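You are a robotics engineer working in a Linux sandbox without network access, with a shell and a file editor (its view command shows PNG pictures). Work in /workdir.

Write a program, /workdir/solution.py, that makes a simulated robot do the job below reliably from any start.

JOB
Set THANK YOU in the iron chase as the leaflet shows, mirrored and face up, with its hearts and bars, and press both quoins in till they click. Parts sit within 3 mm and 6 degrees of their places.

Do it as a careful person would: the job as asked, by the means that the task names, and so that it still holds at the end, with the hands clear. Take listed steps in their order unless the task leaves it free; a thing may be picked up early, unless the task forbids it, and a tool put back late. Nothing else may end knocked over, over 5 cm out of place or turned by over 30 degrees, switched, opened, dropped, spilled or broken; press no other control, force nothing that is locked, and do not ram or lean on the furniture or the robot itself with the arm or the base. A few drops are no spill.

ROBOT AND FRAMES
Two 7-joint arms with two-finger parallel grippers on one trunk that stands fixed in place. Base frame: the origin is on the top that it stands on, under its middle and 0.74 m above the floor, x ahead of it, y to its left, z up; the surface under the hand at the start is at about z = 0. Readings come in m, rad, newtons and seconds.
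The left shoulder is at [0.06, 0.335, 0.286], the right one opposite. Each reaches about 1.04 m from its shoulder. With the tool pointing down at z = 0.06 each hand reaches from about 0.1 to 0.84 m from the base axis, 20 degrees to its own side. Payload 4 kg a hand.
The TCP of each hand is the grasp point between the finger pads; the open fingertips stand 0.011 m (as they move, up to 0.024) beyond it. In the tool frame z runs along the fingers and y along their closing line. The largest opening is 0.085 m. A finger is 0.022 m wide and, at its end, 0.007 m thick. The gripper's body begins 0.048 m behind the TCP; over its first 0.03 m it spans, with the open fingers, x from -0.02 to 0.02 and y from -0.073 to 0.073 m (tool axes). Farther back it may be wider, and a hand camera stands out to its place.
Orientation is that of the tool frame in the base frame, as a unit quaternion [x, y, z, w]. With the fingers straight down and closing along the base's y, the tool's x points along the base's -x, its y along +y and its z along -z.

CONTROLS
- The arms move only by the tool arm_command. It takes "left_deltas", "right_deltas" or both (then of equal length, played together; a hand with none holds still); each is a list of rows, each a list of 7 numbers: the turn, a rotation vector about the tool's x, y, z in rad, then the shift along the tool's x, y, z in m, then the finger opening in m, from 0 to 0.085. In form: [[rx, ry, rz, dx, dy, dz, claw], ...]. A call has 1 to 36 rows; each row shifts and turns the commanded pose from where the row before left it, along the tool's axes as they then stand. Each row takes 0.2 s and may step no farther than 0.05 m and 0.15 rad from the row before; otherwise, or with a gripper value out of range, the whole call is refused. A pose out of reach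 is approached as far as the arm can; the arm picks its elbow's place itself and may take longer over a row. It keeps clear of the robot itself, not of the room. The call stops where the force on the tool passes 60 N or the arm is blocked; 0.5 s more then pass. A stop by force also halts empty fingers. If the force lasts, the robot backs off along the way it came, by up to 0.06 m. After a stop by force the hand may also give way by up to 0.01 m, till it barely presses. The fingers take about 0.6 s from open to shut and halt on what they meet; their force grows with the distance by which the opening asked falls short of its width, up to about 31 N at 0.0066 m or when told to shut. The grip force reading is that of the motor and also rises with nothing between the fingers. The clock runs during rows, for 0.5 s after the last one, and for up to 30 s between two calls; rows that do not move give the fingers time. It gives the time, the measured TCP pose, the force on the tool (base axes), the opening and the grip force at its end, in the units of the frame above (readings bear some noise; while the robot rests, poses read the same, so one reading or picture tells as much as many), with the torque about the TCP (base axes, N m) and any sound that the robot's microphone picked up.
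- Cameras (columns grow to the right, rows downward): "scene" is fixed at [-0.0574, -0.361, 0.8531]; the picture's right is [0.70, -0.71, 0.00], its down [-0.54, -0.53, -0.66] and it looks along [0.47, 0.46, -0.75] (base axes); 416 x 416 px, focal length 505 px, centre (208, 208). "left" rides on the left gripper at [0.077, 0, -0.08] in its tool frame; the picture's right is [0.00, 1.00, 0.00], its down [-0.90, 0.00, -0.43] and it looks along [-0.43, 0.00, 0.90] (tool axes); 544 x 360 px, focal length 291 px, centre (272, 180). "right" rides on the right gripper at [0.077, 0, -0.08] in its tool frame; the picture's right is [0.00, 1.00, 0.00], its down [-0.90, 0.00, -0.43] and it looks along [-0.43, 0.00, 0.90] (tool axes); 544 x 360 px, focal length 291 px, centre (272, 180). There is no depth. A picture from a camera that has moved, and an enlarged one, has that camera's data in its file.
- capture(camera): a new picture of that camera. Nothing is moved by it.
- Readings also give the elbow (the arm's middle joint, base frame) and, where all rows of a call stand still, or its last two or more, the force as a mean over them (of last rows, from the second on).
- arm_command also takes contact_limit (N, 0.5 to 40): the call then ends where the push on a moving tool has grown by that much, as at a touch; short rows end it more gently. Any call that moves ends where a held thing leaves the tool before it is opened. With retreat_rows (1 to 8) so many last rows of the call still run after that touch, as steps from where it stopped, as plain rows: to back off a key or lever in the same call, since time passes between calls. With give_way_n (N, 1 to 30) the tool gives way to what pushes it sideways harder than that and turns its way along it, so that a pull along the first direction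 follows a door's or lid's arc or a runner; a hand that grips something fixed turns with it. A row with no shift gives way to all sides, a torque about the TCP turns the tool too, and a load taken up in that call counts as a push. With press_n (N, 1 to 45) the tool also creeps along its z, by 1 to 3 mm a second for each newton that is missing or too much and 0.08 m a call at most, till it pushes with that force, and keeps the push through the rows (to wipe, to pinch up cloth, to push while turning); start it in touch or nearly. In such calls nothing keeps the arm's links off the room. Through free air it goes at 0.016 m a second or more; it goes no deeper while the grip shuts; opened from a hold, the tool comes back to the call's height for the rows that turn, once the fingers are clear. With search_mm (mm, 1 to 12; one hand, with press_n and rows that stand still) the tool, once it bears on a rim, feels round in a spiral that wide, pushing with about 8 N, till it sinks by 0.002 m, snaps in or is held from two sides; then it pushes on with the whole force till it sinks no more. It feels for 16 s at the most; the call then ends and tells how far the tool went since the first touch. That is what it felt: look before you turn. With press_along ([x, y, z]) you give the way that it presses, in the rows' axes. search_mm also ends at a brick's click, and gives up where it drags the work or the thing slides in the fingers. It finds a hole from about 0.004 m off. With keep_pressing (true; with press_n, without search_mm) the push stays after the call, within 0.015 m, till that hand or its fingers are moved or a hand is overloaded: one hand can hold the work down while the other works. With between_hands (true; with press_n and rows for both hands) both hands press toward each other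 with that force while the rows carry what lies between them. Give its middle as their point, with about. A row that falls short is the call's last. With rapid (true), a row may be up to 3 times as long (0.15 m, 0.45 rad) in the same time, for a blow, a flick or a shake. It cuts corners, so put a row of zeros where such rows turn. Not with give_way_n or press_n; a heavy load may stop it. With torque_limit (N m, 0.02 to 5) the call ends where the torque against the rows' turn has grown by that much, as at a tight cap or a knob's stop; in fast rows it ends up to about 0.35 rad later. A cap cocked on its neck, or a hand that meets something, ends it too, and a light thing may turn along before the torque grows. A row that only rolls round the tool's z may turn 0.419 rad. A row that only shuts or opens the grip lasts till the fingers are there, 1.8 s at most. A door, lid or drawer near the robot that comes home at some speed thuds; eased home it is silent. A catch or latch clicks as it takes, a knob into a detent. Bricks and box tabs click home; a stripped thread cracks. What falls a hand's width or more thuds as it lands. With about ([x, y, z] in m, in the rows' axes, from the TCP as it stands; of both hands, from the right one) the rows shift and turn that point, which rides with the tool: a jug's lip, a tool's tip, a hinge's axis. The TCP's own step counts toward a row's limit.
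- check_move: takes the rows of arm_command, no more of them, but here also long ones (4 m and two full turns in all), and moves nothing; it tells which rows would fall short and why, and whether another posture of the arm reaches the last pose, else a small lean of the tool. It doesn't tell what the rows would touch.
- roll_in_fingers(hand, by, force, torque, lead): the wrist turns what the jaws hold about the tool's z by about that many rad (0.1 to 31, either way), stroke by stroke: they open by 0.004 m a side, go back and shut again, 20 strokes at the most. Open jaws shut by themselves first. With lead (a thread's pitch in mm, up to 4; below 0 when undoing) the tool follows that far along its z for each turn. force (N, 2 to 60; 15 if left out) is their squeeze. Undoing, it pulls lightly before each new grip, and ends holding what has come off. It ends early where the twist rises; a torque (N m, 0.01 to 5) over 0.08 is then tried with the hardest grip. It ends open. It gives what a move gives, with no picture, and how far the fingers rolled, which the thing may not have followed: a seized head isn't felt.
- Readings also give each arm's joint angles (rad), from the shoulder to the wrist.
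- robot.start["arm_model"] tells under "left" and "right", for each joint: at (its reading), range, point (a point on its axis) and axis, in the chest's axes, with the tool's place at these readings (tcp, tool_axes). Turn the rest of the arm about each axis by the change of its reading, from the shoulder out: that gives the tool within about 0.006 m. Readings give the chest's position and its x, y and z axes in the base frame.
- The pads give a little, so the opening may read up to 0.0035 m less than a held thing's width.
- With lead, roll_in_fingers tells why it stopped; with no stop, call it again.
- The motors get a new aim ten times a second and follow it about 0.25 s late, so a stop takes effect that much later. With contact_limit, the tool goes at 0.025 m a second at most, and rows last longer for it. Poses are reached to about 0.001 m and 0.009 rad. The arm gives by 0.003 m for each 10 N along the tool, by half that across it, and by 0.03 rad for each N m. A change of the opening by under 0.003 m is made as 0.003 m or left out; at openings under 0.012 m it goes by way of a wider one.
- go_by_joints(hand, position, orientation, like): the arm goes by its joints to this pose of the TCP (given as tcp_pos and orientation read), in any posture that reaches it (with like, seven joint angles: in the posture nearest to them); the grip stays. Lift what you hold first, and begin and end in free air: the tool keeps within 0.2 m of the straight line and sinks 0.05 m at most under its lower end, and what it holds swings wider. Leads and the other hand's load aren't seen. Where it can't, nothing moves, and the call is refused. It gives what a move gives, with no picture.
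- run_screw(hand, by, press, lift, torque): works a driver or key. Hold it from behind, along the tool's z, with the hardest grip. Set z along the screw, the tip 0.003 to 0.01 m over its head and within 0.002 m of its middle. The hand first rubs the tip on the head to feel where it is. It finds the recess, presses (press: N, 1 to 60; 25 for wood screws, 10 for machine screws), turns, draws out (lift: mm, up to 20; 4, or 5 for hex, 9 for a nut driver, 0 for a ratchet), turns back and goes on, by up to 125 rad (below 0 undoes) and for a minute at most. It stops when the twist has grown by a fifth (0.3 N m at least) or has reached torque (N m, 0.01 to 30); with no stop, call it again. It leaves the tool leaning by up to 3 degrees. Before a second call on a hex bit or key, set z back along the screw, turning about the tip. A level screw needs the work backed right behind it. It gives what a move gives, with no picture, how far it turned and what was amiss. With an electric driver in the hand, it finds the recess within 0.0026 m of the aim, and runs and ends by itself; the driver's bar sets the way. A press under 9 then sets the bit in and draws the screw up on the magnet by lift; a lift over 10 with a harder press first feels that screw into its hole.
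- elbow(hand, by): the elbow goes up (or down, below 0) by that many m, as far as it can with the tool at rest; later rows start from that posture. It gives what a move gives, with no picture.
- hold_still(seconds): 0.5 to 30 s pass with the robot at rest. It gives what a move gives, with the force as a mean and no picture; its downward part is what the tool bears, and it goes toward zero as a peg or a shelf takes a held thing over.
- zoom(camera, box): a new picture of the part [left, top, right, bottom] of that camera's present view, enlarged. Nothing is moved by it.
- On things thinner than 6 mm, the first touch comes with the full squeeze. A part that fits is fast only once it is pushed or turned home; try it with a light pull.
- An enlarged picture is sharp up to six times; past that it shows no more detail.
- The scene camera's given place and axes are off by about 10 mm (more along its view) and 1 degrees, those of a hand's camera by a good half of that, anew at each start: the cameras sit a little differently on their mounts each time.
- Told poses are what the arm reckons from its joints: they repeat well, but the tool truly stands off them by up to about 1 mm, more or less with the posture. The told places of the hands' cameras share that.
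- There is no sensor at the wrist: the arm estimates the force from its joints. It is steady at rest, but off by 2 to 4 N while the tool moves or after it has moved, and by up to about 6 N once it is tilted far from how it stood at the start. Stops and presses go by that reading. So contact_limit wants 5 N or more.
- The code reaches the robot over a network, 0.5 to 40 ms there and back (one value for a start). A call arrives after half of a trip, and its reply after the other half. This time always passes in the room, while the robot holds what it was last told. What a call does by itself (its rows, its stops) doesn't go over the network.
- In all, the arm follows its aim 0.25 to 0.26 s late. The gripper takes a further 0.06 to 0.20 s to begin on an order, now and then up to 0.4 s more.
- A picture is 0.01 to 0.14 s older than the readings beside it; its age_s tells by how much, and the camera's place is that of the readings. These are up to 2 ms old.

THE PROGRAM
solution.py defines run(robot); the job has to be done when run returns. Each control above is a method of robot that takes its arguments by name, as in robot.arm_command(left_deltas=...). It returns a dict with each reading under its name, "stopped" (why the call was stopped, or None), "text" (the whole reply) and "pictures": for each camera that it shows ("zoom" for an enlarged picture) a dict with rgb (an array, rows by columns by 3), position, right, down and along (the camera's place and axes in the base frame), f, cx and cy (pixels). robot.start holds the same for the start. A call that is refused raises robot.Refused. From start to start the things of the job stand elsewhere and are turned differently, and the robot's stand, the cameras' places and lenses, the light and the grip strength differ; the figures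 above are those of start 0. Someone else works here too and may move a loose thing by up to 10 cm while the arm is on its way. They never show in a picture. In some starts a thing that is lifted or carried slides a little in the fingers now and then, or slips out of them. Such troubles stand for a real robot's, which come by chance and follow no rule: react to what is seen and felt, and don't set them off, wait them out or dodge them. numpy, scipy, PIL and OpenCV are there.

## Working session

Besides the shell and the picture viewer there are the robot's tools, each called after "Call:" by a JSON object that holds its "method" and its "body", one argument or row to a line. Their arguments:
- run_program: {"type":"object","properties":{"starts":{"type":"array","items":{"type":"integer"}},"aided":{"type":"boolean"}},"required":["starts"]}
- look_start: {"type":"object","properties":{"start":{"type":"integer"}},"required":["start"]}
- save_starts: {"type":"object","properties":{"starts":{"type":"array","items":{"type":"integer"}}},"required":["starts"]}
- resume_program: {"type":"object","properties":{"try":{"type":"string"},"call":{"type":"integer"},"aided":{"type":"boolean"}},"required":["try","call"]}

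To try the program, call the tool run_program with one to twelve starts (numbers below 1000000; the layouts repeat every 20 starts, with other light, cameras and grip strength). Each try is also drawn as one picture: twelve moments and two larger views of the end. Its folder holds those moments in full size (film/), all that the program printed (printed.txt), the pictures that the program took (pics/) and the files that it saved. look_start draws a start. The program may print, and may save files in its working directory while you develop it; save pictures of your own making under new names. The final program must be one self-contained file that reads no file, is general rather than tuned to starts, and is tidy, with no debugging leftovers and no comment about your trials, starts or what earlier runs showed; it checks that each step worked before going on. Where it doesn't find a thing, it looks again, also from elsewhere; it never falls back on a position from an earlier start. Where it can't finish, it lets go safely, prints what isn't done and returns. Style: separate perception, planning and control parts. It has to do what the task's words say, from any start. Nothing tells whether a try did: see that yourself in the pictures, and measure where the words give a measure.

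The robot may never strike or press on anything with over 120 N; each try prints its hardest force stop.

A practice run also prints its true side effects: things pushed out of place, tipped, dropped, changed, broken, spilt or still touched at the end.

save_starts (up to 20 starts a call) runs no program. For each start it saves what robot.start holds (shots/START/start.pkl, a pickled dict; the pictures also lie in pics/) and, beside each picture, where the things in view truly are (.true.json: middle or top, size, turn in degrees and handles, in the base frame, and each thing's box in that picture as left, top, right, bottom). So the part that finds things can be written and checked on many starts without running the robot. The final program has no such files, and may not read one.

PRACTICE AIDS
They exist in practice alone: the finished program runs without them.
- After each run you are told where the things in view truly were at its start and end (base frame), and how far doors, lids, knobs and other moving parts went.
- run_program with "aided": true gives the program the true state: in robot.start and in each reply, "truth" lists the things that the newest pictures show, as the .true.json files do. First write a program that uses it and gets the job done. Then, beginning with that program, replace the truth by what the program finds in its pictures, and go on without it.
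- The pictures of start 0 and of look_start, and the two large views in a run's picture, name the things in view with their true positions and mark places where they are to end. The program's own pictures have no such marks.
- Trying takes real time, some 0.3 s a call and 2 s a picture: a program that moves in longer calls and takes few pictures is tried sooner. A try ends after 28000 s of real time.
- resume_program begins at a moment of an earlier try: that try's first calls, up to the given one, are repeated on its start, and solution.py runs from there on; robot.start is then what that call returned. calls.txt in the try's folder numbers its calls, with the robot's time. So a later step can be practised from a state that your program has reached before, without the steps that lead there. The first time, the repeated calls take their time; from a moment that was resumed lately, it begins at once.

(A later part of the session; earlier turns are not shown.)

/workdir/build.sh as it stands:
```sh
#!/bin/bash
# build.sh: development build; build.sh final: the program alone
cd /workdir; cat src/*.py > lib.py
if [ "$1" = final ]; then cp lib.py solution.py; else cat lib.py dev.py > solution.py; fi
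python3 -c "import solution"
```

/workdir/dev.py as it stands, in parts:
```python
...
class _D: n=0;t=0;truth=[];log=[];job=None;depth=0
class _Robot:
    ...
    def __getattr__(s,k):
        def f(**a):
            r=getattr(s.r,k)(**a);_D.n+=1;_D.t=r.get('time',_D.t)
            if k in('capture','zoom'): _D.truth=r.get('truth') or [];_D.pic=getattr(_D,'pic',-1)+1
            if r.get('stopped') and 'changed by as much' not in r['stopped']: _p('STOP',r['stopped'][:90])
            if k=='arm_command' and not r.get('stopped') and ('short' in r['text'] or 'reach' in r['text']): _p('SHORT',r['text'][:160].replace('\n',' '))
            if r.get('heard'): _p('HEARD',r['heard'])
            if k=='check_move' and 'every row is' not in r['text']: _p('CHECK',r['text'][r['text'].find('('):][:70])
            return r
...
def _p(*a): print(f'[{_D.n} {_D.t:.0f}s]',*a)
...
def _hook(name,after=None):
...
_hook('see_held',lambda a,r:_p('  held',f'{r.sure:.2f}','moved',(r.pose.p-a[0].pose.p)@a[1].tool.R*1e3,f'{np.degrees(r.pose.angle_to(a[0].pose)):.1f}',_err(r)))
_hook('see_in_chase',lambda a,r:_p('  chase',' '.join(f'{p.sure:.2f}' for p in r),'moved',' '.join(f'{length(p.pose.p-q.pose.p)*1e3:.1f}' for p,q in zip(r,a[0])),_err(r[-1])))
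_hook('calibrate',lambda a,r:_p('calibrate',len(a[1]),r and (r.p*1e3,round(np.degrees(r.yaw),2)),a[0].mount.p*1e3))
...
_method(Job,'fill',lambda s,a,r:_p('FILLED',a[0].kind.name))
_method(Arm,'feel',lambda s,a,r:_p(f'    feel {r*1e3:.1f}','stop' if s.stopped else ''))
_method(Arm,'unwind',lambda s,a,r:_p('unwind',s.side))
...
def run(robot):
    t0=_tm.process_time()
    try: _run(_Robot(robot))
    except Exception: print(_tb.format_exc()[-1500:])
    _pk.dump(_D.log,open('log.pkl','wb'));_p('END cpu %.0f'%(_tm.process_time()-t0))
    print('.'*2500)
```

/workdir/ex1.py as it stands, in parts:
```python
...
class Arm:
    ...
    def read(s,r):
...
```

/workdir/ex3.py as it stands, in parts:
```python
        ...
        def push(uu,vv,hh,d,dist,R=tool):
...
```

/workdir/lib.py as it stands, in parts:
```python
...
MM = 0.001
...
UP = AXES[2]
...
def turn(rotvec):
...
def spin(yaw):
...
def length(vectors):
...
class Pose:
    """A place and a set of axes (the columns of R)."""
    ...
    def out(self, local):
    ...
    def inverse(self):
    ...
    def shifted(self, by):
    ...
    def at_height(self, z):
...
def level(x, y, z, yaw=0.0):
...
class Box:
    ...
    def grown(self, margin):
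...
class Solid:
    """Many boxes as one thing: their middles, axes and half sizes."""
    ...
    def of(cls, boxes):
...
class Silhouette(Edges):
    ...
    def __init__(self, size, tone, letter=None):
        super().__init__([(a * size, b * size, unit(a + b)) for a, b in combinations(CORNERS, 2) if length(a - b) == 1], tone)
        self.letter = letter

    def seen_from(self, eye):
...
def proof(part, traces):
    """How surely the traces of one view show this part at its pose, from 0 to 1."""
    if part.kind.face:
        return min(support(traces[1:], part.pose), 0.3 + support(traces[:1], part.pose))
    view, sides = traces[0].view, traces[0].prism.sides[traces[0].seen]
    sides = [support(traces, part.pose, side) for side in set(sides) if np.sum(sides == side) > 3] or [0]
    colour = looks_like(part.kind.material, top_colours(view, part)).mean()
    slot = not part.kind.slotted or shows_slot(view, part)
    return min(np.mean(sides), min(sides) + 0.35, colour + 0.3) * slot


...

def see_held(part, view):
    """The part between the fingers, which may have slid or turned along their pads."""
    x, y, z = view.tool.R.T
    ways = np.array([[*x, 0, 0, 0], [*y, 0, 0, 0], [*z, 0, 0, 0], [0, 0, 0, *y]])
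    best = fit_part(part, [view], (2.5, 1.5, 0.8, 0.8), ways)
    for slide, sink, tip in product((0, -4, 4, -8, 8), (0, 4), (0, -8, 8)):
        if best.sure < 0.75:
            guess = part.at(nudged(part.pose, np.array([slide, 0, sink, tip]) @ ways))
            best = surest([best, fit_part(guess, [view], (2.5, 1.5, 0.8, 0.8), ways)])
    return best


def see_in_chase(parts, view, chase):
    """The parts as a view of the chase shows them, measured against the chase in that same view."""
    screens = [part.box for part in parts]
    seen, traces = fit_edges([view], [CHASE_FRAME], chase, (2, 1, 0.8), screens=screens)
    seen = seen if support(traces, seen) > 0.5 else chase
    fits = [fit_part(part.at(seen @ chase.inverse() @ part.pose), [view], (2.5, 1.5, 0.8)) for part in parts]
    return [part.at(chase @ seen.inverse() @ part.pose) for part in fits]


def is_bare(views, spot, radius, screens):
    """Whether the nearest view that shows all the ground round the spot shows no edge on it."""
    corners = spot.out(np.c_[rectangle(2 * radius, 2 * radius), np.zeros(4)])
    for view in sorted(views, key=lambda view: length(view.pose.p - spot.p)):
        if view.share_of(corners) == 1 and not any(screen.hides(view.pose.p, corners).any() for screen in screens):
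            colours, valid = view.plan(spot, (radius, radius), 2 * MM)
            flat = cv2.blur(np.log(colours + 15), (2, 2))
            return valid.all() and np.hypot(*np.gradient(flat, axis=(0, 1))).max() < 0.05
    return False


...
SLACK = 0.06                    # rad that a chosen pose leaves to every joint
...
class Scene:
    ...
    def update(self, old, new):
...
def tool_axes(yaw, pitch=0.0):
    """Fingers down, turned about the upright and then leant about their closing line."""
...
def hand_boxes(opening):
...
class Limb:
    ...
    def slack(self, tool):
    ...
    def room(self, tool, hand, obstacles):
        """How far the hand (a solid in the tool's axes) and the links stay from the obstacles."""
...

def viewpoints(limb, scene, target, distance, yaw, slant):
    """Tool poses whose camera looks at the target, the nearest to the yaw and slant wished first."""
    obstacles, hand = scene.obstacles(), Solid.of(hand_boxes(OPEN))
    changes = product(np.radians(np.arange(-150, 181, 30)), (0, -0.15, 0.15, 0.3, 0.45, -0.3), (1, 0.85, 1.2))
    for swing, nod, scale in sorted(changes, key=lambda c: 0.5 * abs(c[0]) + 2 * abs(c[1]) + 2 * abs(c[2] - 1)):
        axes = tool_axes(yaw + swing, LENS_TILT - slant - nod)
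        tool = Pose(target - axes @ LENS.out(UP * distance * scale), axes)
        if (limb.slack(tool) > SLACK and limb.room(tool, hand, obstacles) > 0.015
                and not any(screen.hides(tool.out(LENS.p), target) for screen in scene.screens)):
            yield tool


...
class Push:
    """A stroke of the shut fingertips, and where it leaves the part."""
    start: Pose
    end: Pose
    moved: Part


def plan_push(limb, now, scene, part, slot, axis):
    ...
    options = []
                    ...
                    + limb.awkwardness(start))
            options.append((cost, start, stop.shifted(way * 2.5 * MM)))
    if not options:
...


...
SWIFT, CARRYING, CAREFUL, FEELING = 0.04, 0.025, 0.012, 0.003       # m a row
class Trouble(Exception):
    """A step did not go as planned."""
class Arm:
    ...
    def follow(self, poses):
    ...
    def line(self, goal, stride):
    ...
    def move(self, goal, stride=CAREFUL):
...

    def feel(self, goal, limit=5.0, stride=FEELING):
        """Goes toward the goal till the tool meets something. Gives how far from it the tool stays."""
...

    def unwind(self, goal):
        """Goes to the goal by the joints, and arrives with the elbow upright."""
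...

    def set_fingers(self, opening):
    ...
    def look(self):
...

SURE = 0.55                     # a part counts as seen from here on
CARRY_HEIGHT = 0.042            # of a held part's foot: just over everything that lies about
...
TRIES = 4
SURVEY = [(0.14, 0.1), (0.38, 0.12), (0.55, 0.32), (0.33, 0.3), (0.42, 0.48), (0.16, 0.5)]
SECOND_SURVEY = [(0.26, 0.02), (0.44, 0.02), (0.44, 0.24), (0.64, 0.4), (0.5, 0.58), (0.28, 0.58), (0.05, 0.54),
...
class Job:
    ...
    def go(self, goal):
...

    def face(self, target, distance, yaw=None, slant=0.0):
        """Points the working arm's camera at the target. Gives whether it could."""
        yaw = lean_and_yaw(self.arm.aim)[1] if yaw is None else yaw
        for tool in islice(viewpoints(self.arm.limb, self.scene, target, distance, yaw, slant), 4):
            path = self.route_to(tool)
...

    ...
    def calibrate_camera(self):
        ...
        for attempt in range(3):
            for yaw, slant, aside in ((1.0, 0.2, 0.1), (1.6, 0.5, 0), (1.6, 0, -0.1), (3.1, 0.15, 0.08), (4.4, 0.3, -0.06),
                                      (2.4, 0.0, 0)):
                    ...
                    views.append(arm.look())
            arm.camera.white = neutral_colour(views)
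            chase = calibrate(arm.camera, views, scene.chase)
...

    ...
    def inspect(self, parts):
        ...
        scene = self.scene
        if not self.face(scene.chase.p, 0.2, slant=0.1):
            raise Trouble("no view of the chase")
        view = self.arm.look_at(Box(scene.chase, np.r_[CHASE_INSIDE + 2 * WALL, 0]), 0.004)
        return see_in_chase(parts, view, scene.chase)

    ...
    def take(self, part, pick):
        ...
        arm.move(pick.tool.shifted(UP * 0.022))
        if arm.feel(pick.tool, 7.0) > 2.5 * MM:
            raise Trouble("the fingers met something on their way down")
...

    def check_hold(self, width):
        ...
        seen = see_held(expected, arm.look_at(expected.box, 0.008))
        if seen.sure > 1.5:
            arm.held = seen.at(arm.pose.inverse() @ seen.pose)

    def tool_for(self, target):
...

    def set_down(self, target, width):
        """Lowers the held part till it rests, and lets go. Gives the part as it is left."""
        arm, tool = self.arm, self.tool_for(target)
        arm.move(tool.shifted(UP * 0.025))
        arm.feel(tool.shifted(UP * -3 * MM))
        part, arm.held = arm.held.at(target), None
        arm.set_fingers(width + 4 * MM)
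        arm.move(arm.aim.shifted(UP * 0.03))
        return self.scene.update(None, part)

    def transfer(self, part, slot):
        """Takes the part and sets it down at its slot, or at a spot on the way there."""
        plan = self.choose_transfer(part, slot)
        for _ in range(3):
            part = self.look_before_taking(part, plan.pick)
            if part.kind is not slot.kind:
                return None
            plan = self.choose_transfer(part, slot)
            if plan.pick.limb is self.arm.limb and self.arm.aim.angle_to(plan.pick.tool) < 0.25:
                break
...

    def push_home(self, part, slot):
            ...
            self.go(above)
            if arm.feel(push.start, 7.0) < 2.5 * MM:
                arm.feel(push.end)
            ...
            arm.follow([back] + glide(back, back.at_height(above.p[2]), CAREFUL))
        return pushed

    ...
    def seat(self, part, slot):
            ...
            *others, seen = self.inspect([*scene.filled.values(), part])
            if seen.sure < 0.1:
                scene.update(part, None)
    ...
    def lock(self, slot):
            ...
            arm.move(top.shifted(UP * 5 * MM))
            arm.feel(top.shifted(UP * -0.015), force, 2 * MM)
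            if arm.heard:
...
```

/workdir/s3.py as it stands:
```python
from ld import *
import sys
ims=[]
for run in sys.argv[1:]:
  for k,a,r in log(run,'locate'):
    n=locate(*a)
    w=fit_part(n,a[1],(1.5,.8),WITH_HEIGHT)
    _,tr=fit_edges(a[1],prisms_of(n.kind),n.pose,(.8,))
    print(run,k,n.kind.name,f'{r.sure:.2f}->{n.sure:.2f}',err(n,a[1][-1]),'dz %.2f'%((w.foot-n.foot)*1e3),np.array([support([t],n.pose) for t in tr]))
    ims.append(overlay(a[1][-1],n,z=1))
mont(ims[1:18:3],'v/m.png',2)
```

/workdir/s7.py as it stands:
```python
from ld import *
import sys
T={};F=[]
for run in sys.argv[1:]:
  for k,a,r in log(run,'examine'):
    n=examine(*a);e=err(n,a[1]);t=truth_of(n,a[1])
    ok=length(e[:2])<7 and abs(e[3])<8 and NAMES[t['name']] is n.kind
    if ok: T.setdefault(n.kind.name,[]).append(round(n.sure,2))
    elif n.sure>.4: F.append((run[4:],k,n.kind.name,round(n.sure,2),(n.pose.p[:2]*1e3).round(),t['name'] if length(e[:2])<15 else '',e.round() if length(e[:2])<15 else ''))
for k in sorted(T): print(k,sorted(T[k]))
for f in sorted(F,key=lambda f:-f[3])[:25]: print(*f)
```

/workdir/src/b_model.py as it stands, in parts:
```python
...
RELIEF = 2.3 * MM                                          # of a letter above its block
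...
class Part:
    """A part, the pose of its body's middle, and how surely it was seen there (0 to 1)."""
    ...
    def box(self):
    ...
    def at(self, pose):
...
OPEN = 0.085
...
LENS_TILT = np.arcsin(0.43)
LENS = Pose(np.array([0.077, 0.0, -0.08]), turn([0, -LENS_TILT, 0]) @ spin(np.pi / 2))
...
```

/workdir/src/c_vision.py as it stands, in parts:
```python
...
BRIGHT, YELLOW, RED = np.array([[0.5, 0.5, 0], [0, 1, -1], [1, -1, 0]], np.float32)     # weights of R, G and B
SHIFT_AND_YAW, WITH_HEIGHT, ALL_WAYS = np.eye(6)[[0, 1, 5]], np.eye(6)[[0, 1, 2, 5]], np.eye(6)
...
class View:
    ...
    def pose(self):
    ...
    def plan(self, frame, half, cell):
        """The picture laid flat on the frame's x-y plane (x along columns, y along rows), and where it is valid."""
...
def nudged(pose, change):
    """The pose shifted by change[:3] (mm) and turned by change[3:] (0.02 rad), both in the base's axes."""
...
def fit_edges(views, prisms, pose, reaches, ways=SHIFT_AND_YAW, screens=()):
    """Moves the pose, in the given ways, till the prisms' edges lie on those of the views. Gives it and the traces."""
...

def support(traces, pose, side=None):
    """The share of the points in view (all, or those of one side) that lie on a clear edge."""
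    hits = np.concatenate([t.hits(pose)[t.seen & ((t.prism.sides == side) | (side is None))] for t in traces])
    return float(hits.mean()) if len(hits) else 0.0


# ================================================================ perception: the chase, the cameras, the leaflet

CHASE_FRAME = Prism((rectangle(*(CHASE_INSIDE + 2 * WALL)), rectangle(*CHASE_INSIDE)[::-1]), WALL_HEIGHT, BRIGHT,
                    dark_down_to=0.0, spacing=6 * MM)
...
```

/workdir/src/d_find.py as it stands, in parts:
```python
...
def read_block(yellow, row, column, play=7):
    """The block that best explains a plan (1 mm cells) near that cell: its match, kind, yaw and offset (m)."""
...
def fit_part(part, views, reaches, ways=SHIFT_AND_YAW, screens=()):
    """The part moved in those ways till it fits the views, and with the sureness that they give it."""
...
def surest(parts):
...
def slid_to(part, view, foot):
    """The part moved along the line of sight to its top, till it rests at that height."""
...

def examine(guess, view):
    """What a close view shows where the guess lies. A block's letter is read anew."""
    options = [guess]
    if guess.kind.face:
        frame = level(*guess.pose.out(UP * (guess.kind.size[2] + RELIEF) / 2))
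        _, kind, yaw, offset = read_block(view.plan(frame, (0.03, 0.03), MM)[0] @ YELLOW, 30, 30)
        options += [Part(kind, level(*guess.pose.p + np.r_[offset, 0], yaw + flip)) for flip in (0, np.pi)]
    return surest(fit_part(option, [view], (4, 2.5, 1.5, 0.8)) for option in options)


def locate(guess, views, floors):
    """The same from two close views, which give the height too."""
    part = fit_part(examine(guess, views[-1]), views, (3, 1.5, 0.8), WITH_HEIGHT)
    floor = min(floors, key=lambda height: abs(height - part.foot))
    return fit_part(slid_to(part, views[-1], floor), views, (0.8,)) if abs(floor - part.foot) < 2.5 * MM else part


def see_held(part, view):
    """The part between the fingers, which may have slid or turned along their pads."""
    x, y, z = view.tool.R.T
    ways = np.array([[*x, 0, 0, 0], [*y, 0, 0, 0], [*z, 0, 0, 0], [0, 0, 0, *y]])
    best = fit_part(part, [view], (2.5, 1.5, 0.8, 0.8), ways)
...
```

```bash
cd /workdir && python3 - <<'E'
p='src/d_find.py';s=open(p).read()
a=s.index('def examine(');b=s.index('def see_held')
s=s[:a]+'''def examine(guess, view):
    """What a close view shows where the guess lies. A block's letter is read anew."""
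    options = [guess]
    if guess.kind.face:
        frame = level(*guess.pose.out(UP * (guess.kind.size[2] + RELIEF) / 2))
        _, kind, yaw, offset = read_block(view.plan(frame, (0.03, 0.03), MM)[0] @ YELLOW, 30, 30)
        options += [Part(kind, level(*guess.pose.p + np.r_[offset, 0], yaw + flip)) for flip in (0, np.pi)]
    rough = surest(fit_part(option, [view], (4, 2.5, 1.5)) for option in options)
    part = fit_part(rough, [view], (1.5, 0.8), WITH_HEIGHT)
    return slid_to(part, view, guess.foot) if abs(part.foot - guess.foot) < 0.04 * view.pose.p[2] else rough


def locate(guess, views, floors):
    """The same from two close views, which give the height too."""
    part = fit_part(examine(guess, views[-1]), views, (3, 1.5, 0.8), WITH_HEIGHT)
    part = fit_part(part, views[-1:], (0.8,), WITH_HEIGHT) if part.sure > 0.5 else part
    floor = min(floors, key=lambda height: abs(height - part.foot))
    return slid_to(part, views[-1], floor) if abs(floor - part.foot) < 2.5 * MM else part


'''+s[b:]
open(p,'w').write(s)
E
./build.sh; python3 s7.py 018_start0 018_start3 018_start6 | cut -c1-200 | head -28;python3 s3.py 018_start0 018_start3 018_start6 | cut -c1-90
```

```text
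A [0.82, 0.85, 0.86, 0.91]
E [0.94, 0.98]
H [0.73, 0.82, 0.96, 0.98]
K [0.89, 0.89, 0.95]
N [0.84, 0.91, 0.95, 0.96, 0.96, 0.98]
O [0.72, 0.72, 0.74, 0.79, 0.86, 0.88, 0.88, 0.92, 0.93, 0.94, 0.96]
R [0.93, 0.95, 0.96]
S [0.89, 0.91, 0.96]
T [0.76, 0.92, 0.93, 0.94]
U [0.89, 0.89, 0.93, 0.96]
Y [0.87, 0.96, 0.98]
brass quoin [0.9, 0.99, 0.99, 1.0, 1.0]
heart [0.65, 0.7, 0.76, 0.76, 0.82, 0.85, 0.85, 0.86, 0.87, 0.88, 0.89, 0.9, 0.91, 0.93, 0.93]
long bar [0.35, 0.53, 0.62, 0.7, 0.73, 0.77, 0.79, 0.8, 0.81, 0.81, 0.82, 0.83, 0.84, 0.85, 0.85, 0.86, 0.87, 0.87, 0.89, 0.9, 0.9, 0.91, 0.91, 0.91, 0.91, 0.92, 0.92, 0.92, 0.92, 0.93]
side bar [0.96, 0.98, 0.98]
steel quoin [0.99, 0.99, 0.99, 1.0, 1.0]
start6 98 S 0.88 [316. 322.]  
start6 92 E 0.76 [456. 242.]  
start3 84 side bar 0.69 [286.  40.]  
start3 83 side bar 0.68 [286.  16.]  
start3 341 side bar 0.68 [405. -74.]  
start3 551 side bar 0.68 [319.  44.]  
start3 621 side bar 0.67 [277. 543.]  
start3 465 side bar 0.65 [319.  45.]  
start3 648 side bar 0.64 [319.  45.]  
start3 655 side bar 0.64 [405. -75.]  
start3 352 side bar 0.63 [277. 543.]  
start3 641 side bar 0.63 [307.  49.]  
018_start0 120 K 0.62->0.82 [ 0.04 -1.02 -0.3  -0.4 ] dz -0.86 [0.5  0.55 0.98 0.85]
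018_start0 150 N 0.69->0.98 [-0.23 -0.88 -0.3  -0.03] dz 0.79 [0.61 0.92 0.97 0.98]
018_start0 160 N 0.66->0.98 [-0.14 -0.98 -0.3  -0.04] dz -0.36 [0.9  0.95 0.98 0.99]
018_start0 170 N 0.49->0.98 [-0.2  -0.58 -0.3  -0.04] dz -0.38 [0.79 0.53 0.95 0.99]
018_start0 184 N 0.54->0.96 [-0.02 -0.92 -0.3  -0.11] dz 0.21 [0.74 0.51 0.98 0.97]
018_start3 122 K 0.77->0.97 [-2.05 -0.47 -0.3   0.14] dz 0.04 [0.9  0.84 0.97 0.97]
018_start3 164 N 0.72->0.97 [-2.3  -0.22 -0.3   0.05] dz -0.37 [0.92 0.76 0.96 0.98]
018_start3 195 A 0.69->0.95 [-1.29 -0.54 -0.3   0.06] dz -0.35 [0.73 0.62 0.98 0.94]
018_start3 225 H 0.72->0.94 [-1.56 -0.51 -0.3  -0.54] dz 0.20 [0.96 0.79 0.98 0.94]
018_start3 255 T 0.72->0.96 [-2.1  -0.21 -0.3   0.18] dz -0.04 [0.82 0.73 0.98 0.96]
018_start3 305 T 0.79->0.93 [-1.87 -0.2  -0.3  -0.26] dz -0.28 [0.66 0.93 0.94 0.93]
018_start3 590 long bar 0.35->0.99 [-3.73  0.37  4.4  -0.09] dz -4.20 [0.09 0.94]
018_start6 121 K 0.74->0.90 [-0.89  0.97 -0.3   0.08] dz 0.42 [0.76 0.72 0.96 0.91]
018_start6 157 N 0.79->0.98 [-0.56  1.13 -0.3  -0.34] dz 0.62 [0.82 0.77 0.96 0.99]
018_start6 187 A 0.66->0.79 [-1.14  0.57 -0.3   0.24] dz 0.72 [0.71 0.73 0.91 0.81]
018_start6 199 E 0.06->0.06 [  -7.99  -87.85   -0.3  -113.31] dz 0.13 [0.04 0.06 0.06 0.07
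018_start6 211 A 0.56->0.93 [-1.58  1.48 -0.3   0.08] dz 0.28 [0.81 0.53 0.96 0.95]
018_start6 251 A 0.76->0.98 [-0.71  1.16 -0.3  -0.38] dz 0.47 [0.73 0.72 0.98 0.97]
```

```bash
cd /workdir && python3 - <<'E'
def sub(p,*pairs):
    s=open(p).read()
    for a,b in zip(pairs[::2],pairs[1::2]):
        assert s.count(a)==1,(p,a,s.count(a))
        s=s.replace(a,b)
    open(p,'w').write(s)
open('ed.py','w').write('''def sub(p,*pairs):
    p=p if '/' in p or p.endswith('.py') else __import__('glob').glob(f'/workdir/src/{p}_*.py')[0]
    s=open(p).read()
    for a,b in zip(pairs[::2],pairs[1::2]):
        if isinstance(a,tuple):
            i=s.index(a[0]);j=s.index(a[1],i) if a[1] else len(s);s=s[:i]+b+s[j:];continue
        assert s.count(a)==1,(p,a,s.count(a))
        s=s.replace(a,b)
    open(p,'w').write(s)
''')
from ed import sub
sub('c',('def support(','# ====='),'''def support(traces, pose, side=None):
    """The share of the points in view (all, or those of one side) that lie on a clear edge; a half if none is."""
    hits = np.concatenate([t.hits(pose)[t.seen & ((t.prism.sides == side) | (side is None))] for t in traces])
    return float((hits.sum() + 0.5) / (len(hits) + 1))


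''')
sub('d',
'''    part = fit_part(part, views[-1:], (0.8,), WITH_HEIGHT) if part.sure > 0.5 else part
    floor = min(floors, key=lambda height: abs(height - part.foot))
    return slid_to(part, views[-1], floor) if abs(floor - part.foot) < 2.5 * MM else part
''','''    floor = min(floors, key=lambda height: abs(height - part.foot))
    return fit_part(slid_to(part, views[-1], floor) if abs(floor - part.foot) < 2.5 * MM else part, views[-1:], (0.8,))
''',
'''        self.letter = letter
''','''        self.letter, long = letter, np.argmax(size)
        self.sides = np.where(self.along[:, long] == 0, 12 + (self.points[:, long] > 0), self.sides)    # an end is one side
''',
('    view, sides = traces[0].view, traces[0].prism','    colour = '),'''    view, seen = traces[0].view, traces[0].prism.sides[traces[0].seen]
    sides = [support(traces, part.pose, side) for side in set(seen)] or [0.5]
''',
'min(sides) + 0.35','min(sides) + 0.3',
('def see_held(','def is_bare'),'''def see_held(part, view):
    """The part between the fingers, which may have slid or turned along their pads."""
    x, y, z = view.tool.R.T
    ways = np.array([[*x, 0, 0, 0], [*y, 0, 0, 0], [*z, 0, 0, 0], [0, 0, 0, *y]])
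    best = fit_part(part, [view], (2.5, 1.5, 0.8, 0.8), ways)
    for slide, sink, tip in product((0, -4, 4, -8, 8), (0, 5), (0, -8, 8)):
        if best.sure < 0.75:
            guess = part.at(nudged(part.pose, np.array([slide, 0, sink, tip]) @ ways))
            best = surest([best, fit_part(guess, [view], (2.5, 1.5, 0.8, 0.8), ways)])
    return best.at(best.pose.shifted(y * ((view.tool.p - best.pose.p) @ y)))


def see_in_chase(parts, view, chase):
    """The parts as a view of the chase shows them, measured against the chase in that same view."""
    seen, traces = fit_edges([view], [CHASE_FRAME], chase, (2.5, 1.5, 0.8), screens=[part.box for part in parts])
    shift = (seen if support(traces, seen) > 0.6 else chase) @ chase.inverse()
    parts = [part.at(shift @ part.pose) for part in parts]
    for part in parts:
        screens = [other.box.grown(0.5 * MM) for other in parts if other is not part]
        best = fit_part(part, [view], (2.5, 1.5, 0.8), screens=screens)
        for offset in product((0, 4, 8, -4), (0, -4, -8, 4)):
            if best.sure < 0.7:
                guess = part.at(part.pose.shifted(chase.R[:, :2] @ offset * MM))
                other = fit_part(guess, [view], (2.5, 1.5, 0.8), screens=screens)
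                best = other if other.sure > best.sure + 0.15 else best
        yield best.at(shift.inverse() @ best.pose)


''')
sub('e',('def viewpoints(','        if (limb.slack(tool) > SLACK and limb.room(tool, hand'),'''def viewpoints(limb, scene, target, distance, yaw, slant, raised):
    """Tool poses whose camera sees the target, so many rad above the picture's middle; those most as wished first."""
    obstacles, hand = scene.obstacles(), Solid.of(hand_boxes(OPEN))
    changes = product(np.radians(np.arange(-150, 181, 30)), (0, -0.15, 0.15, 0.3, 0.45, -0.3), (1, 0.85, 1.2))
    for swing, nod, scale in sorted(changes, key=lambda c: 0.5 * abs(c[0]) + 2 * abs(c[1]) + 2 * abs(c[2] - 1)):
        axes = tool_axes(yaw + swing, LENS_TILT - raised - slant - nod)
        tool = Pose(target - axes @ LENS.out(turn([raised, 0, 0]) @ UP * distance * scale), axes)
''')
sub('f',('    def feel(','    def unwind'),'''    def feel(self, goal, limit, slack=2.5 * MM, stride=FEELING):
        """Goes toward the goal till the tool meets something. Gives how far from the goal that was, or zero.

        The force reading wanders, so a stop more than the slack short counts only if a second go gets no farther.
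        """
        short = np.inf
        while True:
            self.run(self.line(goal, stride) + [goal], contact_limit=limit)
            before, short = short, length(self.pose.p - goal.p) if self.stopped else 0.0
            if short < slack or before - short < 2 * MM:
                return short

''')
sub('g','^SURE' and 'SURE = 0.55 ','SURE = 0.62 ',
'def face(self, target, distance, yaw=None, slant=0.0):','def face(self, target, distance, yaw=None, slant=0.0, raised=0.0):',
'distance, yaw, slant), 4):','distance, yaw, slant, raised), 4):',
('            for yaw, slant, aside in ((1.0','            arm.camera.white'),'''            for yaw, slant, aside, distance in CALIBRATION:
                yaw = arm.limb.outward * (yaw + 0.3 * attempt)
                if self.face(scene.chase.p + spin(yaw) @ [0, aside, 0], distance + 0.02 * attempt, yaw, slant, 0.1):
                    views.append(arm.look())
''',
'SURVEY = [(0.14','''CALIBRATION = [(1.0, 0.2, 0.1, 0.28), (0.3, 0.1, 0, 0.17), (1.6, 0.4, 0, 0.17), (3.1, 0.1, 0, 0.17), (4.4, 0.2, 0, 0.17),
               (4.2, 0.3, -0.08, 0.28), (2.4, 0.0, -0.1, 0.28)]         # yaw, slant, aim off to the side, distance
SURVEY = [(0.14''',
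'self.face(scene.chase.p, 0.2, slant=0.1)','self.face(scene.chase.p, 0.27, raised=0.22)',
'return see_in_chase(parts, view, scene.chase)','return list(see_in_chase(parts, view, scene.chase))',
'if seen.sure > 1.5:','if seen.sure > 0.7:',
'if seen.sure < 0.1:','if seen.sure < 0.5:',
'arm.feel(pick.tool, 7.0) > 2.5 * MM','arm.feel(pick.tool, 8.0) > 2.5 * MM',
('    def set_down(','    def transfer('),'''    def set_down(self, target, width):
        """Lowers the held part till it rests, and lets go. Gives the part as it is left."""
        arm, across = self.arm, target.R[:, np.argmin(self.arm.held.kind.size[:2])]
        arm.move(self.tool_for(target).shifted(UP * 0.025))
        for shift in (0, 1.3, -1.3, 2.6, -2.6) if arm.held.kind.slotted else (0,):
            place = target.shifted(across * shift * MM)
            tool = self.tool_for(place)
            if shift:
                arm.follow([arm.aim.shifted(UP * 4 * MM), tool.at_height(arm.aim.p[2] + 4 * MM)])
            if arm.feel(tool.shifted(UP * -3 * MM), 6.0, 6.5 * MM) < 8 * MM:
                break
        else:
            raise Trouble("it met something on its way down")
        part, arm.held = arm.held.at(place), None
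        arm.set_fingers(width + 4 * MM)
        arm.move(arm.aim.shifted(UP * 0.03))
        return self.scene.update(None, part)

''',
('            if arm.feel(push.start, 7.0)','        return pushed'),'''            if arm.feel(push.start, 8.0) < 2.5 * MM:
                arm.feel(push.end, 5.0, 4.5 * MM)
                part, pushed = self.scene.update(part, push.moved), True
                arm.move(push.clear, FEELING)
            arm.move(arm.aim.at_height(above.p[2]))
''',
'arm.feel(top.shifted(UP * -0.015), force, 2 * MM)','arm.feel(top.shifted(UP * -0.015), force, 0.02, 2 * MM)',
)
sub('e','''    """A stroke of the shut fingertips, and where it leaves the part."""
    start: Pose
    end: Pose
''','''    """A stroke of the shut fingertips, how far they draw back after it, and where it leaves the part."""
    start: Pose
    end: Pose
    clear: Pose
''','options.append((cost, start, stop.shifted(way * 2.5 * MM)))','options.append((cost, start, stop.shifted(way * 2.5 * MM), stop.shifted(way * -run_up * MM)))')
sub('dev.py',"_hook('see_in_chase',","_sic=see_in_chase\ndef see_in_chase(*a): return list(_sic(*a))\n_hook('see_in_chase',",
"_p(f'    feel {r*1e3:.1f}','stop' if s.stopped else '')","_p(f'    feel {r*1e3:.1f}',(s.pose.p-a[0].p)*1e3,'F',_D.force(s.side))",
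"            if k in('capture','zoom')","            if 'left_contact_force' in r: _D.force=lambda side,r=r:np.array(r[side+'_contact_force'])\n            if k in('capture','zoom')",
"print('.'*2500)","print(' '*2500+'.')")
E
./build.sh && python3 s7.py 018_start3 | cut -c1-160 | sed -n 8,20p
```

```text
S [0.88]
T [0.76, 0.91]
U [0.88, 0.92]
Y [0.86]
brass quoin [0.97, 0.97]
heart [0.64, 0.69, 0.75, 0.81, 0.83, 0.84, 0.87, 0.89]
long bar [0.48, 0.48, 0.57, 0.81, 0.82, 0.82, 0.82, 0.83, 0.83, 0.84, 0.84, 0.85, 0.87, 0.88, 0.88, 0.88, 0.89, 0.89, 0.9, 0.9, 0.91, 0.91, 0.92, 0.92]
side bar [0.94]
steel quoin [0.97]
start3 84 side bar 0.67 [286.  40.]  
start3 83 side bar 0.66 [286.  16.]  
start3 551 side bar 0.66 [319.  44.]  
start3 341 side bar 0.64 [405. -74.]  
```

Call:
{"method": "run_program", "body": {
  "starts": [0,3],
  "aided": true
}}

```text
start 0: the program ran to its end; ended at 885 s after 733 calls; force stops 0; side effects: none; picture: runs/019_start0/film.png
truly, at the start (base frame, m): letter k block middle [0.455, 0.075, 0.012], turned -35.0 degrees; letter n block middle [0.318, 0.433, 0.012], turned 124.0 degrees; letter a block middle [0.446, -0.037, 0.012], turned 50.0 degrees; letter h block middle [0.351, 0.126, 0.017], turned 91.0 degrees; letter t block middle [0.47, 0.215, 0.012], turned 147.0 degrees; heart block middle [0.183, 0.274, 0.012], turned -122.0 degrees; letter u block middle [0.454, 0.018, 0.012], turned -24.0 degrees; letter o block middle [0.205, -0.084, 0.012], turned -106.0 degrees; letter y block middle [0.112, 0.167, 0.012], turned 28.0 degrees; heart block middle [0.604, 0.325, 0.012], turned 32.0 degrees; long bar middle [0.413, -0.239, 0.013], turned -89.0 degrees; long bar middle [0.188, 0.004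, 0.008], turned 69.0 degrees; long brass quoin middle [0.308, -0.193, 0.015], turned -26.0 degrees; type forme leaflet middle [0.586, -0.031, 0.133], turned -89.0 degrees; letter e block middle [0.406, 0.24, 0.017], turned -86.0 degrees; letter r block middle [0.338, 0.267, 0.017], turned -94.0 degrees
truly, at the end (base frame, m): letter k block middle [0.385, 0.029, 0.02], turned -90.0 degrees; letter n block middle [0.385, 0.009, 0.02], turned 90.0 degrees; letter a block middle [0.385, -0.012, 0.02], turned -90.0 degrees; letter h block middle [0.385, -0.034, 0.02], turned -90.0 degrees; letter t block middle [0.385, -0.053, 0.02], turned -90.0 degrees; heart block middle [0.348, 0.03, 0.02], turned -90.0 degrees; letter u block middle [0.348, 0.011, 0.02], turned -90.0 degrees; letter o block middle [0.348, -0.011, 0.02], turned -90.0 degrees; letter y block middle [0.348, -0.033, 0.02], turned -90.0 degrees; heart block middle [0.348, -0.053, 0.02], turned -90.0 degrees; long bar middle [0.329, -0.012, 0.016], turned 90.0 degrees; long bar middle [0.366, -0.011, 0.016], turned 90.0 degrees; side bar middle [0.36, -0.068, 0.016], turned 0.0 degrees; long brass quoin middle [0.31, -0.011, 0.019], turned -91.0 degrees; axle nut middle [0.338, 0.541, 0.012], turned -90.0 degrees; bar tray middle [0.349, -0.285, 0.005], turned -89.0 degrees
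                                                                                                                                                                                                                                                                                                                                                                                                                                                                                                                                                                                                                                                                                                                                                                                                                                                                                                                                                                                                                                                                                                                                                                                                                                                                                                                                                                                                                                                                                                                                                                                                                                                                                                                                                                                                                                                                                                                                                                                                                                                                                                                                                                                                                                                                                                                                                                                                                                                                                                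                                                                                                  .

start 3: the program ran to its end; ended at 803 s after 632 calls; force stops 0; side effects: none; picture: runs/019_start3/film.png
truly, at the start (base frame, m): letter k block middle [0.414, 0.139, 0.017], turned -123.0 degrees; letter n block middle [0.246, 0.149, 0.017], turned -30.0 degrees; letter a block middle [0.448, 0.445, 0.012], turned 50.0 degrees; letter h block middle [0.347, 0.322, 0.017], turned 129.0 degrees; letter t block middle [0.173, 0.063, 0.012], turned -54.0 degrees; heart block middle [0.074, 0.243, 0.012], turned -177.0 degrees; letter u block middle [0.398, 0.281, 0.017], turned -158.0 degrees; letter o block middle [0.55, 0.34, 0.012], turned -140.0 degrees; letter y block middle [0.343, 0.091, 0.012], turned 85.0 degrees; heart block middle [0.107, 0.047, 0.012], turned 37.0 degrees; long bar middle [0.416, -0.164, 0.008], turned -9.0 degrees; long bar middle [0.293, -0.36, 0.013], turned -157.0 degrees; side bar middle [0.414, -0.288, 0.013], turned -103.0 degrees; long brass quoin middle [0.205, -0.056, 0.01], turned 125.0 degrees; type forme leaflet middle [0.592, -0.038, 0.133], turned -90.0 degrees; letter r block middle [0.338, 0.267, 0.017], turned -94.0 degrees
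truly, at the end (base frame, m): heart block middle [0.347, -0.053, 0.02], turned -91.0 degrees; letter u block middle [0.348, 0.011, 0.02], turned -90.0 degrees; heart block middle [0.348, 0.03, 0.02], turned -90.0 degrees; long bar middle [0.328, -0.011, 0.016], turned 90.0 degrees; long brass quoin middle [0.205, -0.056, 0.01], turned 125.0 degrees; stubby screwdriver middle [0.273, 0.575, 0.022], turned -90.0 degrees; axle nut middle [0.338, 0.541, 0.012], turned -90.0 degrees; frame tray middle [0.338, 0.625, 0.011], turned -90.0 degrees; cover plate middle [0.273, 0.69, 0.015], turned -90.0 degrees; axle plate middle [0.336, 0.687, 0.048], turned -90.0 degrees; handle block middle [0.398, 0.674, 0.036], turned -90.0 degrees; letter s block middle [0.27, 0.321, 0.017], turned -94.0 degrees; letter r block middle [0.338, 0.267, 0.017], turned -94.0 degrees; wood type tray middle [0.338, 0.24, 0.005], turned -90.0 degrees; letter e block middle [0.406, 0.24, 0.017], turned -86.0 degrees; bar tray middle [0.354, -0.329, 0.005], turned -91.0 degrees
                                                                                                                                                                                                                                                                                                                                                                                                                                                                                                                                                                                                                                                                                                                                                                                                                                                                                                                                                                                                                                                                                                                                                                                                                                                                                                                                                                                   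                                                                                                                                                                                                                                                                                                                                                                                                                                                                                                                                                                                                                                                                                                                                                                                                                                                                                                                                                                                                                                                                                                                                                                                                               .
```

```bash
cd /workdir; sed -i "s/print(' '\*2500+'.')/print('\\\\n'*40+'.')/" dev.py; sed -i "s/-e '^\\\\.\\\\.\\\\.'/-e '^ *\\\\.*$'/" lg.sh; cat lg.sh; ./lg.sh 019_start0 | grep -v -e '  plan' -e FILLED | cut -c1-190
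```

```text
#!/bin/bash
# lg.sh run-folder: the log without the routine lines
for r in "$@"; do echo "== $r"; grep -v -e '    feel' -e '^ *\.*$' -e unwind runs/$r/printed.txt | cut -c1-${W:-200}; done
== 019_start0
[31 31s] calibrate 7 (array([348.3, -31.1,   8. ]), np.float64(-89.83)) [ 5.6 -5.3  9.2]
[53 52s] calibrate 7 (array([349.4, -30.8,   8. ]), np.float64(-90.23)) [-2.4  5.4 -5.4]
[117 98s] stock 18 A 0.87; E 0.96; H 0.93; K 0.87; N 0.91; O 0.83; R 0.95; S 0.88; T 0.95; U 0.94; Y 0.91; brass quoin 0.88; heart 0.86; heart 0.81; long bar 0.85; long bar 0.85; side bar 0.
[123 107s]   locate K 0.86 [455.  74.  11.] err [-0.2 -0.6 -0.3] -0.1 tilt 0
[131 117s]   held 0.92 moved [ 0.1 -1.7  0.7] 0.1 err [-0.4 -0.7 -0.3] 0.1 tilt 0
[149 140s]   chase 0.91 moved 0.3 err [ 0.5 -0.9 -0.3] 0.5 tilt 0
[155 146s]   locate N 0.97 [318. 433.  11.] err [ 0.3 -0.3 -0.3] 0.5 tilt 0
[163 159s]   held 0.94 moved [ 0.1  0.1 -0.2] 0.2 err [-0.1 -0.7  0.2] 0.2 tilt 0
[181 182s]   chase 0.89 0.89 moved 0.5 0.3 err [ 0.3 -1.2 -0.3] 0.1 tilt 0
[187 190s]   locate A 0.97 [446. -38.  11.] err [-0.2 -1.3 -0.3] 0.2 tilt 0
A: the fingers met something on their way down
[199 202s]   locate heart 0.31 [452. -49.   8.] TRULY A err [-12.1  13.5  -2.9] 46.0 tilt 0
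A: it is not where it was
[211 217s]   locate A 0.96 [464. -63.  11.] err [-0.4 -1.4 -0.3] 0.3 tilt 0
[219 230s]   held 0.89 moved [ 3.1 -0.7 -0. ] 0.8 err [-0.6 -1.4 -0.4] -0.7 tilt 1
[237 253s]   chase 0.90 0.90 0.91 moved 0.3 0.3 0.3 err [ 0.6 -1.7 -0.3] -0.3 tilt 0
[243 258s]   locate H 0.97 [351. 125.  16.] err [ 0.1 -0.5 -0.3] -0.4 tilt 0
[251 271s]   held 0.90 moved [-2.7 -0.5  0.5] 0.3 err [ 0.4 -1.4 -0.7] -0.0 tilt 0
[269 294s]   chase 0.93 0.82 0.85 0.93 moved 0.2 0.1 0.1 0.2 err [ 0.5 -0.8 -0.3] -0.1 tilt 0
T: the right arm did not arrive (out of reach)
[279 309s]   locate T 0.97 [469. 215.  11.] err [-1.  -0.2 -0.3] 0.1 tilt 0
[287 324s]   held 0.94 moved [ 1.4  0.4 -0.8] 0.0 err [-0.6 -1.2  0.1] 0.2 tilt 0
[305 348s]   chase 0.86 0.83 0.81 0.88 0.85 moved 0.2 0.0 0.1 0.2 0.2 err [ 0.6 -1.1 -0.3] -0.1 tilt 0
[311 355s]   locate long bar 0.89 [188.   2.   7.] err [-0.2 -1.7 -0.6] 0.6 tilt 0
[319 366s]   held 0.82 moved [ 0.   0.4 -0.1] 2.4 err [-0.5 -0.5 -0.1] 0.1 tilt 0
[337 391s]   chase 0.89 0.90 0.92 0.96 0.87 0.89 moved 0.2 0.2 0.2 0.2 0.3 0.3 err [ 0.9 -1.2 -0.6] 0.0 tilt 0
[343 398s]   locate heart 0.79 [182. 273.  11.] err [-1.4 -1.2 -0.3] 0.7 tilt 0
[351 408s]   held 0.77 moved [-1.2  0.1  0.4] 0.2 err [-0.9 -1.5 -0.1] 0.0 tilt 1
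[369 431s]   chase 0.88 0.88 0.88 0.95 0.84 0.93 0.83 moved 0.3 0.3 0.2 0.4 0.5 0.7 0.2 err [ 0.1 -1.1 -0.3] 0.3 tilt 0
[375 437s]   locate U 0.92 [454.  17.  11.] err [ 0.2 -0.7 -0.3] 0.5 tilt 0
[383 448s]   held 0.80 moved [-0.2 -0.2  0.5] 0.2 err [-0.7 -1.9 -0.7] 0.2 tilt 0
[401 471s]   chase 0.86 0.90 0.86 0.80 0.80 0.92 0.89 0.90 moved 0.3 0.3 0.3 0.5 0.7 0.8 0.2 0.4 err [ 0.8 -1.7 -0.3] 0.4 tilt 0
[407 476s]   locate O 0.84 [205. -86.  11.] err [ 0.5 -1.8 -0.3] 0.9 tilt 0
[415 486s]   held 0.75 moved [-1.7  0.4  0.6] 0.7 err [-0.9 -1.7 -0.8] 0.2 tilt 1
[433 509s]   chase 0.85 0.88 0.91 0.94 0.82 0.94 0.83 0.93 0.63 moved 0.2 0.3 0.3 0.4 0.6 0.8 0.2 0.4 0.3 err [ 0.9 -0.5 -0.3] -0.2 tilt 0
[439 516s]   locate Y 0.98 [111. 165.  11.] err [-1.1 -2.4 -0.3] 0.1 tilt 0
[447 528s]   held 0.84 moved [-0.3 -0.   0.1] 0.2 err [ 0.1 -1.4 -0.3] 0.4 tilt 0
[465 551s]   chase 0.87 0.90 0.91 0.93 0.85 0.88 0.89 0.92 0.94 0.91 moved 0.2 0.3 0.2 0.4 0.5 0.9 0.3 0.7 0.7 0.6 err [ 0.6 -1.  -0.3] -0.2 tilt 0
[472 561s]   locate heart 0.81 [604. 324.  11.] err [-0.1 -0.7 -0.3] -0.0 tilt 0
[480 573s]   held 0.94 moved [1.2 0.9 0.2] 0.2 err [ 0.2 -0.3 -0.5] 0.2 tilt 0
[498 596s]   chase 0.92 0.92 0.93 0.78 0.89 0.77 0.88 0.95 0.91 0.92 0.85 moved 0.5 0.4 0.4 0.6 0.6 0.3 0.6 0.8 0.7 0.6 0.3 err [ 0.3 -1.  -0.3] -0.1 tilt 0
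[504 601s]   locate long bar 0.89 [ 413. -240.   12.] err [ 0.2 -1.1 -0.6] 0.1 tilt 0
[512 615s]   held 0.86 moved [-3.   0.3  0.9] 0.5 err [ 0.1 -1.4 -1. ] -0.1 tilt 0
[530 646s]   chase 0.93 0.94 0.94 0.97 0.93 0.87 0.87 0.97 0.95 0.97 0.87 0.86 moved 0.1 0.0 0.0 0.2 0.3 0.1 0.1 0.2 0.1 0.2 1.5 0.4 err [ 1.  -0.8 -0.6] 0.4 tilt 0
[536 651s]   locate side bar 0.90 [ 265. -332.   12.] err [ 1.  -1.7 -0.6] 0.9 tilt 0
[544 662s]   held 0.82 moved [ 0.7 -0.8  0. ] 1.6 err [-0.1 -0.7  0.5] 0.3 tilt 0
[562 688s]   chase 0.92 0.94 0.94 0.97 0.92 0.74 0.91 0.97 0.92 0.97 0.91 0.94 0.84 moved 0.1 0.2 0.2 0.1 0.2 0.2 0.1 0.3 0.2 0.2 0.1 0.3 0.3 err [ 1.  -0.7 -0.6] 0.1 tilt 0
[568 693s]   locate brass quoin 0.89 [ 308. -194.   15.] err [ 0.2 -0.7  0. ] 0.3 tilt 0
[576 704s]   held 0.77 moved [ 1.2 -0.1 -3.3] 14.5 err [-2.7  0.3  4. ] -0.7 tilt 0
brass quoin: it met something on its way down
[600 729s]   chase 0.93 0.93 0.92 0.96 0.89 0.71 0.83 0.87 0.95 0.96 0.90 0.73 0.78 0.89 moved 0.2 0.2 0.2 0.4 0.3 0.1 0.3 0.5 0.5 0.5 0.5 0.7 0.3 0.3 err [ 0.4 -1.8 -1. ] 0.4 tilt 0
[606 736s]   locate steel quoin 0.36 [ 163. -250.   10.] err [ 0.6 -1.8 -0. ] 0.2 tilt 0
steel quoin: it is not where it was
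steel quoin: the right arm did not arrive (out of reach)
steel quoin: the right arm did not arrive (out of reach)
steel quoin: the right arm did not arrive (out of reach)
Not done: the steel quoin could not be set.
[733 885s] END cpu 66
```

```bash
cd /workdir && ./lg.sh 019_start3 | grep -v -e '  plan' -e FILLED -e ' held 0.9' -e 'locate . 0.9'| cut -c1-190
```

```text
== 019_start3
[31 35s] calibrate 7 (array([346.5, -30.3,   8. ]), np.float64(-90.03)) [ 0.2 -5.3  1.9]
[53 57s] calibrate 7 (array([347.4, -30.1,   8. ]), np.float64(-90.0)) [ 0.5 -4.7  0.5]
[122 106s] stock 19 A 0.92; E 0.94; H 0.96; K 0.93; N 0.84; O 0.85; R 0.94; S 0.88; T 0.88; U 0.83; Y 0.89; brass quoin 0.97; heart 0.80; long bar 0.94; long bar 0.74 [ 290. -360.   10.]; si
[154 148s]   chase 0.88 moved 0.3 err [-1.6  0.2 -0.3] 0.1 tilt 0
[187 195s]   chase 0.82 0.75 moved 0.1 0.2 err [-1.1 -0.3 -0.3] 0.3 tilt 0
[220 241s]   chase 0.89 0.91 0.92 moved 0.3 0.3 0.4 err [-1.6 -0.5 -0.3] -0.3 tilt 0
[252 284s]   chase 0.93 0.90 0.93 0.93 moved 0.3 0.2 0.2 0.2 err [-1.3 -1.1 -0.3] -0.1 tilt 0
[266 302s]   held 0.82 moved [ 0.9 -0.2 -0.3] 0.4 err [ 0.2 -0.6 -0.1] 0.2 tilt 1
[284 326s]   chase 0.93 0.90 0.91 0.94 0.91 moved 0.3 0.2 0.2 0.1 0.0 err [-1.3 -0.2 -0.3] 0.0 tilt 0
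[290 333s]   locate long bar 0.90 [ 415. -164.    7.] err [-1.3 -0.  -0.6] -0.0 tilt 0
[299 350s]   held 0.77 moved [ 0.  -0.3 -2.2] 0.2 err [-0.1  1.2  2.3] -0.2 tilt 0
[317 382s]   chase 0.89 0.90 0.91 0.94 0.87 0.76 moved 0.1 0.1 0.1 0.1 0.2 0.4 err [-0.6 -0.8 -0.6] 0.2 tilt 0
[324 392s]   locate heart 0.65 [105.  47.  11.] err [-1.9 -0.3 -0.3] 0.2 tilt 0
[332 404s]   held 0.77 moved [-6.2 -1.6  4.9] 2.3 err [-0.5 -4.8 -6.3] -0.0 tilt 1
[350 428s]   chase 0.84 0.79 0.84 0.88 0.71 0.92 0.83 moved 0.1 0.3 0.2 0.4 0.5 0.2 0.3 err [-1.  -0.2 -0.3] 0.1 tilt 0
[356 435s]   locate U 0.69 [396. 281.  16.] err [-1.8 -0.2 -0.3] 0.3 tilt 0
[364 446s]   held 0.85 moved [-0.1  1.3  0. ] 0.4 err [-0.2 -0.3 -0.6] -0.2 tilt 0
[382 470s]   chase 0.85 0.84 0.74 0.87 0.75 0.95 0.86 0.83 moved 0.3 0.4 0.3 0.5 0.6 0.5 0.2 0.0 err [-1.6 -0.6 -0.3] -0.4 tilt 0
[389 478s]   locate O 0.88 [548. 340.  11.] err [-1.6 -0.3 -0.3] -0.5 tilt 0
[397 491s]   held 0.88 moved [-0.8 -0.3 -0.1] 0.2 err [ 0.2 -0.3 -0.5] -0.3 tilt 0
[415 515s]   chase 0.92 0.87 0.94 0.94 0.91 0.86 0.79 0.89 0.87 moved 0.1 0.1 0.1 0.2 0.2 0.6 0.4 0.2 0.3 err [-1.7  0.3 -0.3] -0.2 tilt 0
[429 533s]   held 0.84 moved [-1.9 -0.1  2.4] 1.5 err [-0.2 -0.6 -0.6] 0.1 tilt 1
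[447 565s]   chase 0.91 0.92 0.91 0.94 0.91 0.81 0.83 0.94 0.92 0.94 moved 0.1 0.1 0.1 0.2 0.2 1.0 0.3 0.2 0.2 0.4 err [-2.  -0.1 -0.3] 0.0 tilt 0
[494 612s]   locate heart 0.90 [ 73. 244.  11.] err [-1.5  1.4 -0.3] -0.4 tilt 0
[502 624s]   held 0.75 moved [-1.3 -0.5 -0. ] 0.2 err [-1.2  1.7  0.5] 0.0 tilt 2
[513 641s]   locate heart 0.80 [151. 147.  11.] err [-1.2 -0.6 -0.3] 0.1 tilt 0
[521 652s]   held 0.64 moved [-0.2 -0.9  1.5] 0.5 err [-0.1 -0.4 -0.2] -0.1 tilt 1
[539 676s]   chase 0.85 0.85 0.89 0.84 0.76 0.82 0.87 0.89 0.89 0.91 0.92 moved 0.2 0.4 0.3 0.5 0.5 0.7 1.3 1.2 0.8 0.5 0.3 err [-1.  -0.1 -0.3] 0.0 tilt 0
[545 681s]   locate long bar 0.91 [ 292. -361.   12.] err [-1.4 -0.9 -0.6] -0.2 tilt 0
[552 690s] STOP stopped in row 3 (right hand): the held thing left the tool; the commanded pose is now the
long bar: the right arm did not arrive (stopped in row 3 (right hand): the held thing left the tool; the commanded pose is now the measured one)
[567 709s]   locate long bar 0.92 [ 293. -341.   12.] err [-1.7 -0.5 -0.6] -0.5 tilt 0
[575 720s]   held 0.84 moved [ 0.3  0.3 -1.4] 2.4 err [-0.8  0.6  1.3] 0.2 tilt 0
[593 751s]   chase 0.84 0.85 0.87 0.93 0.82 0.90 0.80 0.95 0.91 0.86 0.94 0.93 moved 0.3 0.3 0.3 0.3 0.3 0.1 0.2 0.3 0.1 0.2 0.2 0.4 err [-1.7 -0.4 -0.6] -0.1 tilt 0
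[599 760s]   locate side bar 0.87 [ 412. -289.   12.] err [-1.9 -1.2 -0.6] -0.4 tilt 0
side bar: it met something on its way down
[617 785s]   locate side bar 0.35 [278.  17.  -1.] NOTHING THERE
side bar: it is not where it was
[623 791s]   locate side bar 0.25 [365.  57.  26.] NOTHING THERE
side bar: it is not where it was
[631 802s]   locate side bar 0.39 [275. 541.   7.] NOTHING THERE
side bar: it is not where it was
Not done: the side bar could not be set.
[632 803s] END cpu 54
```

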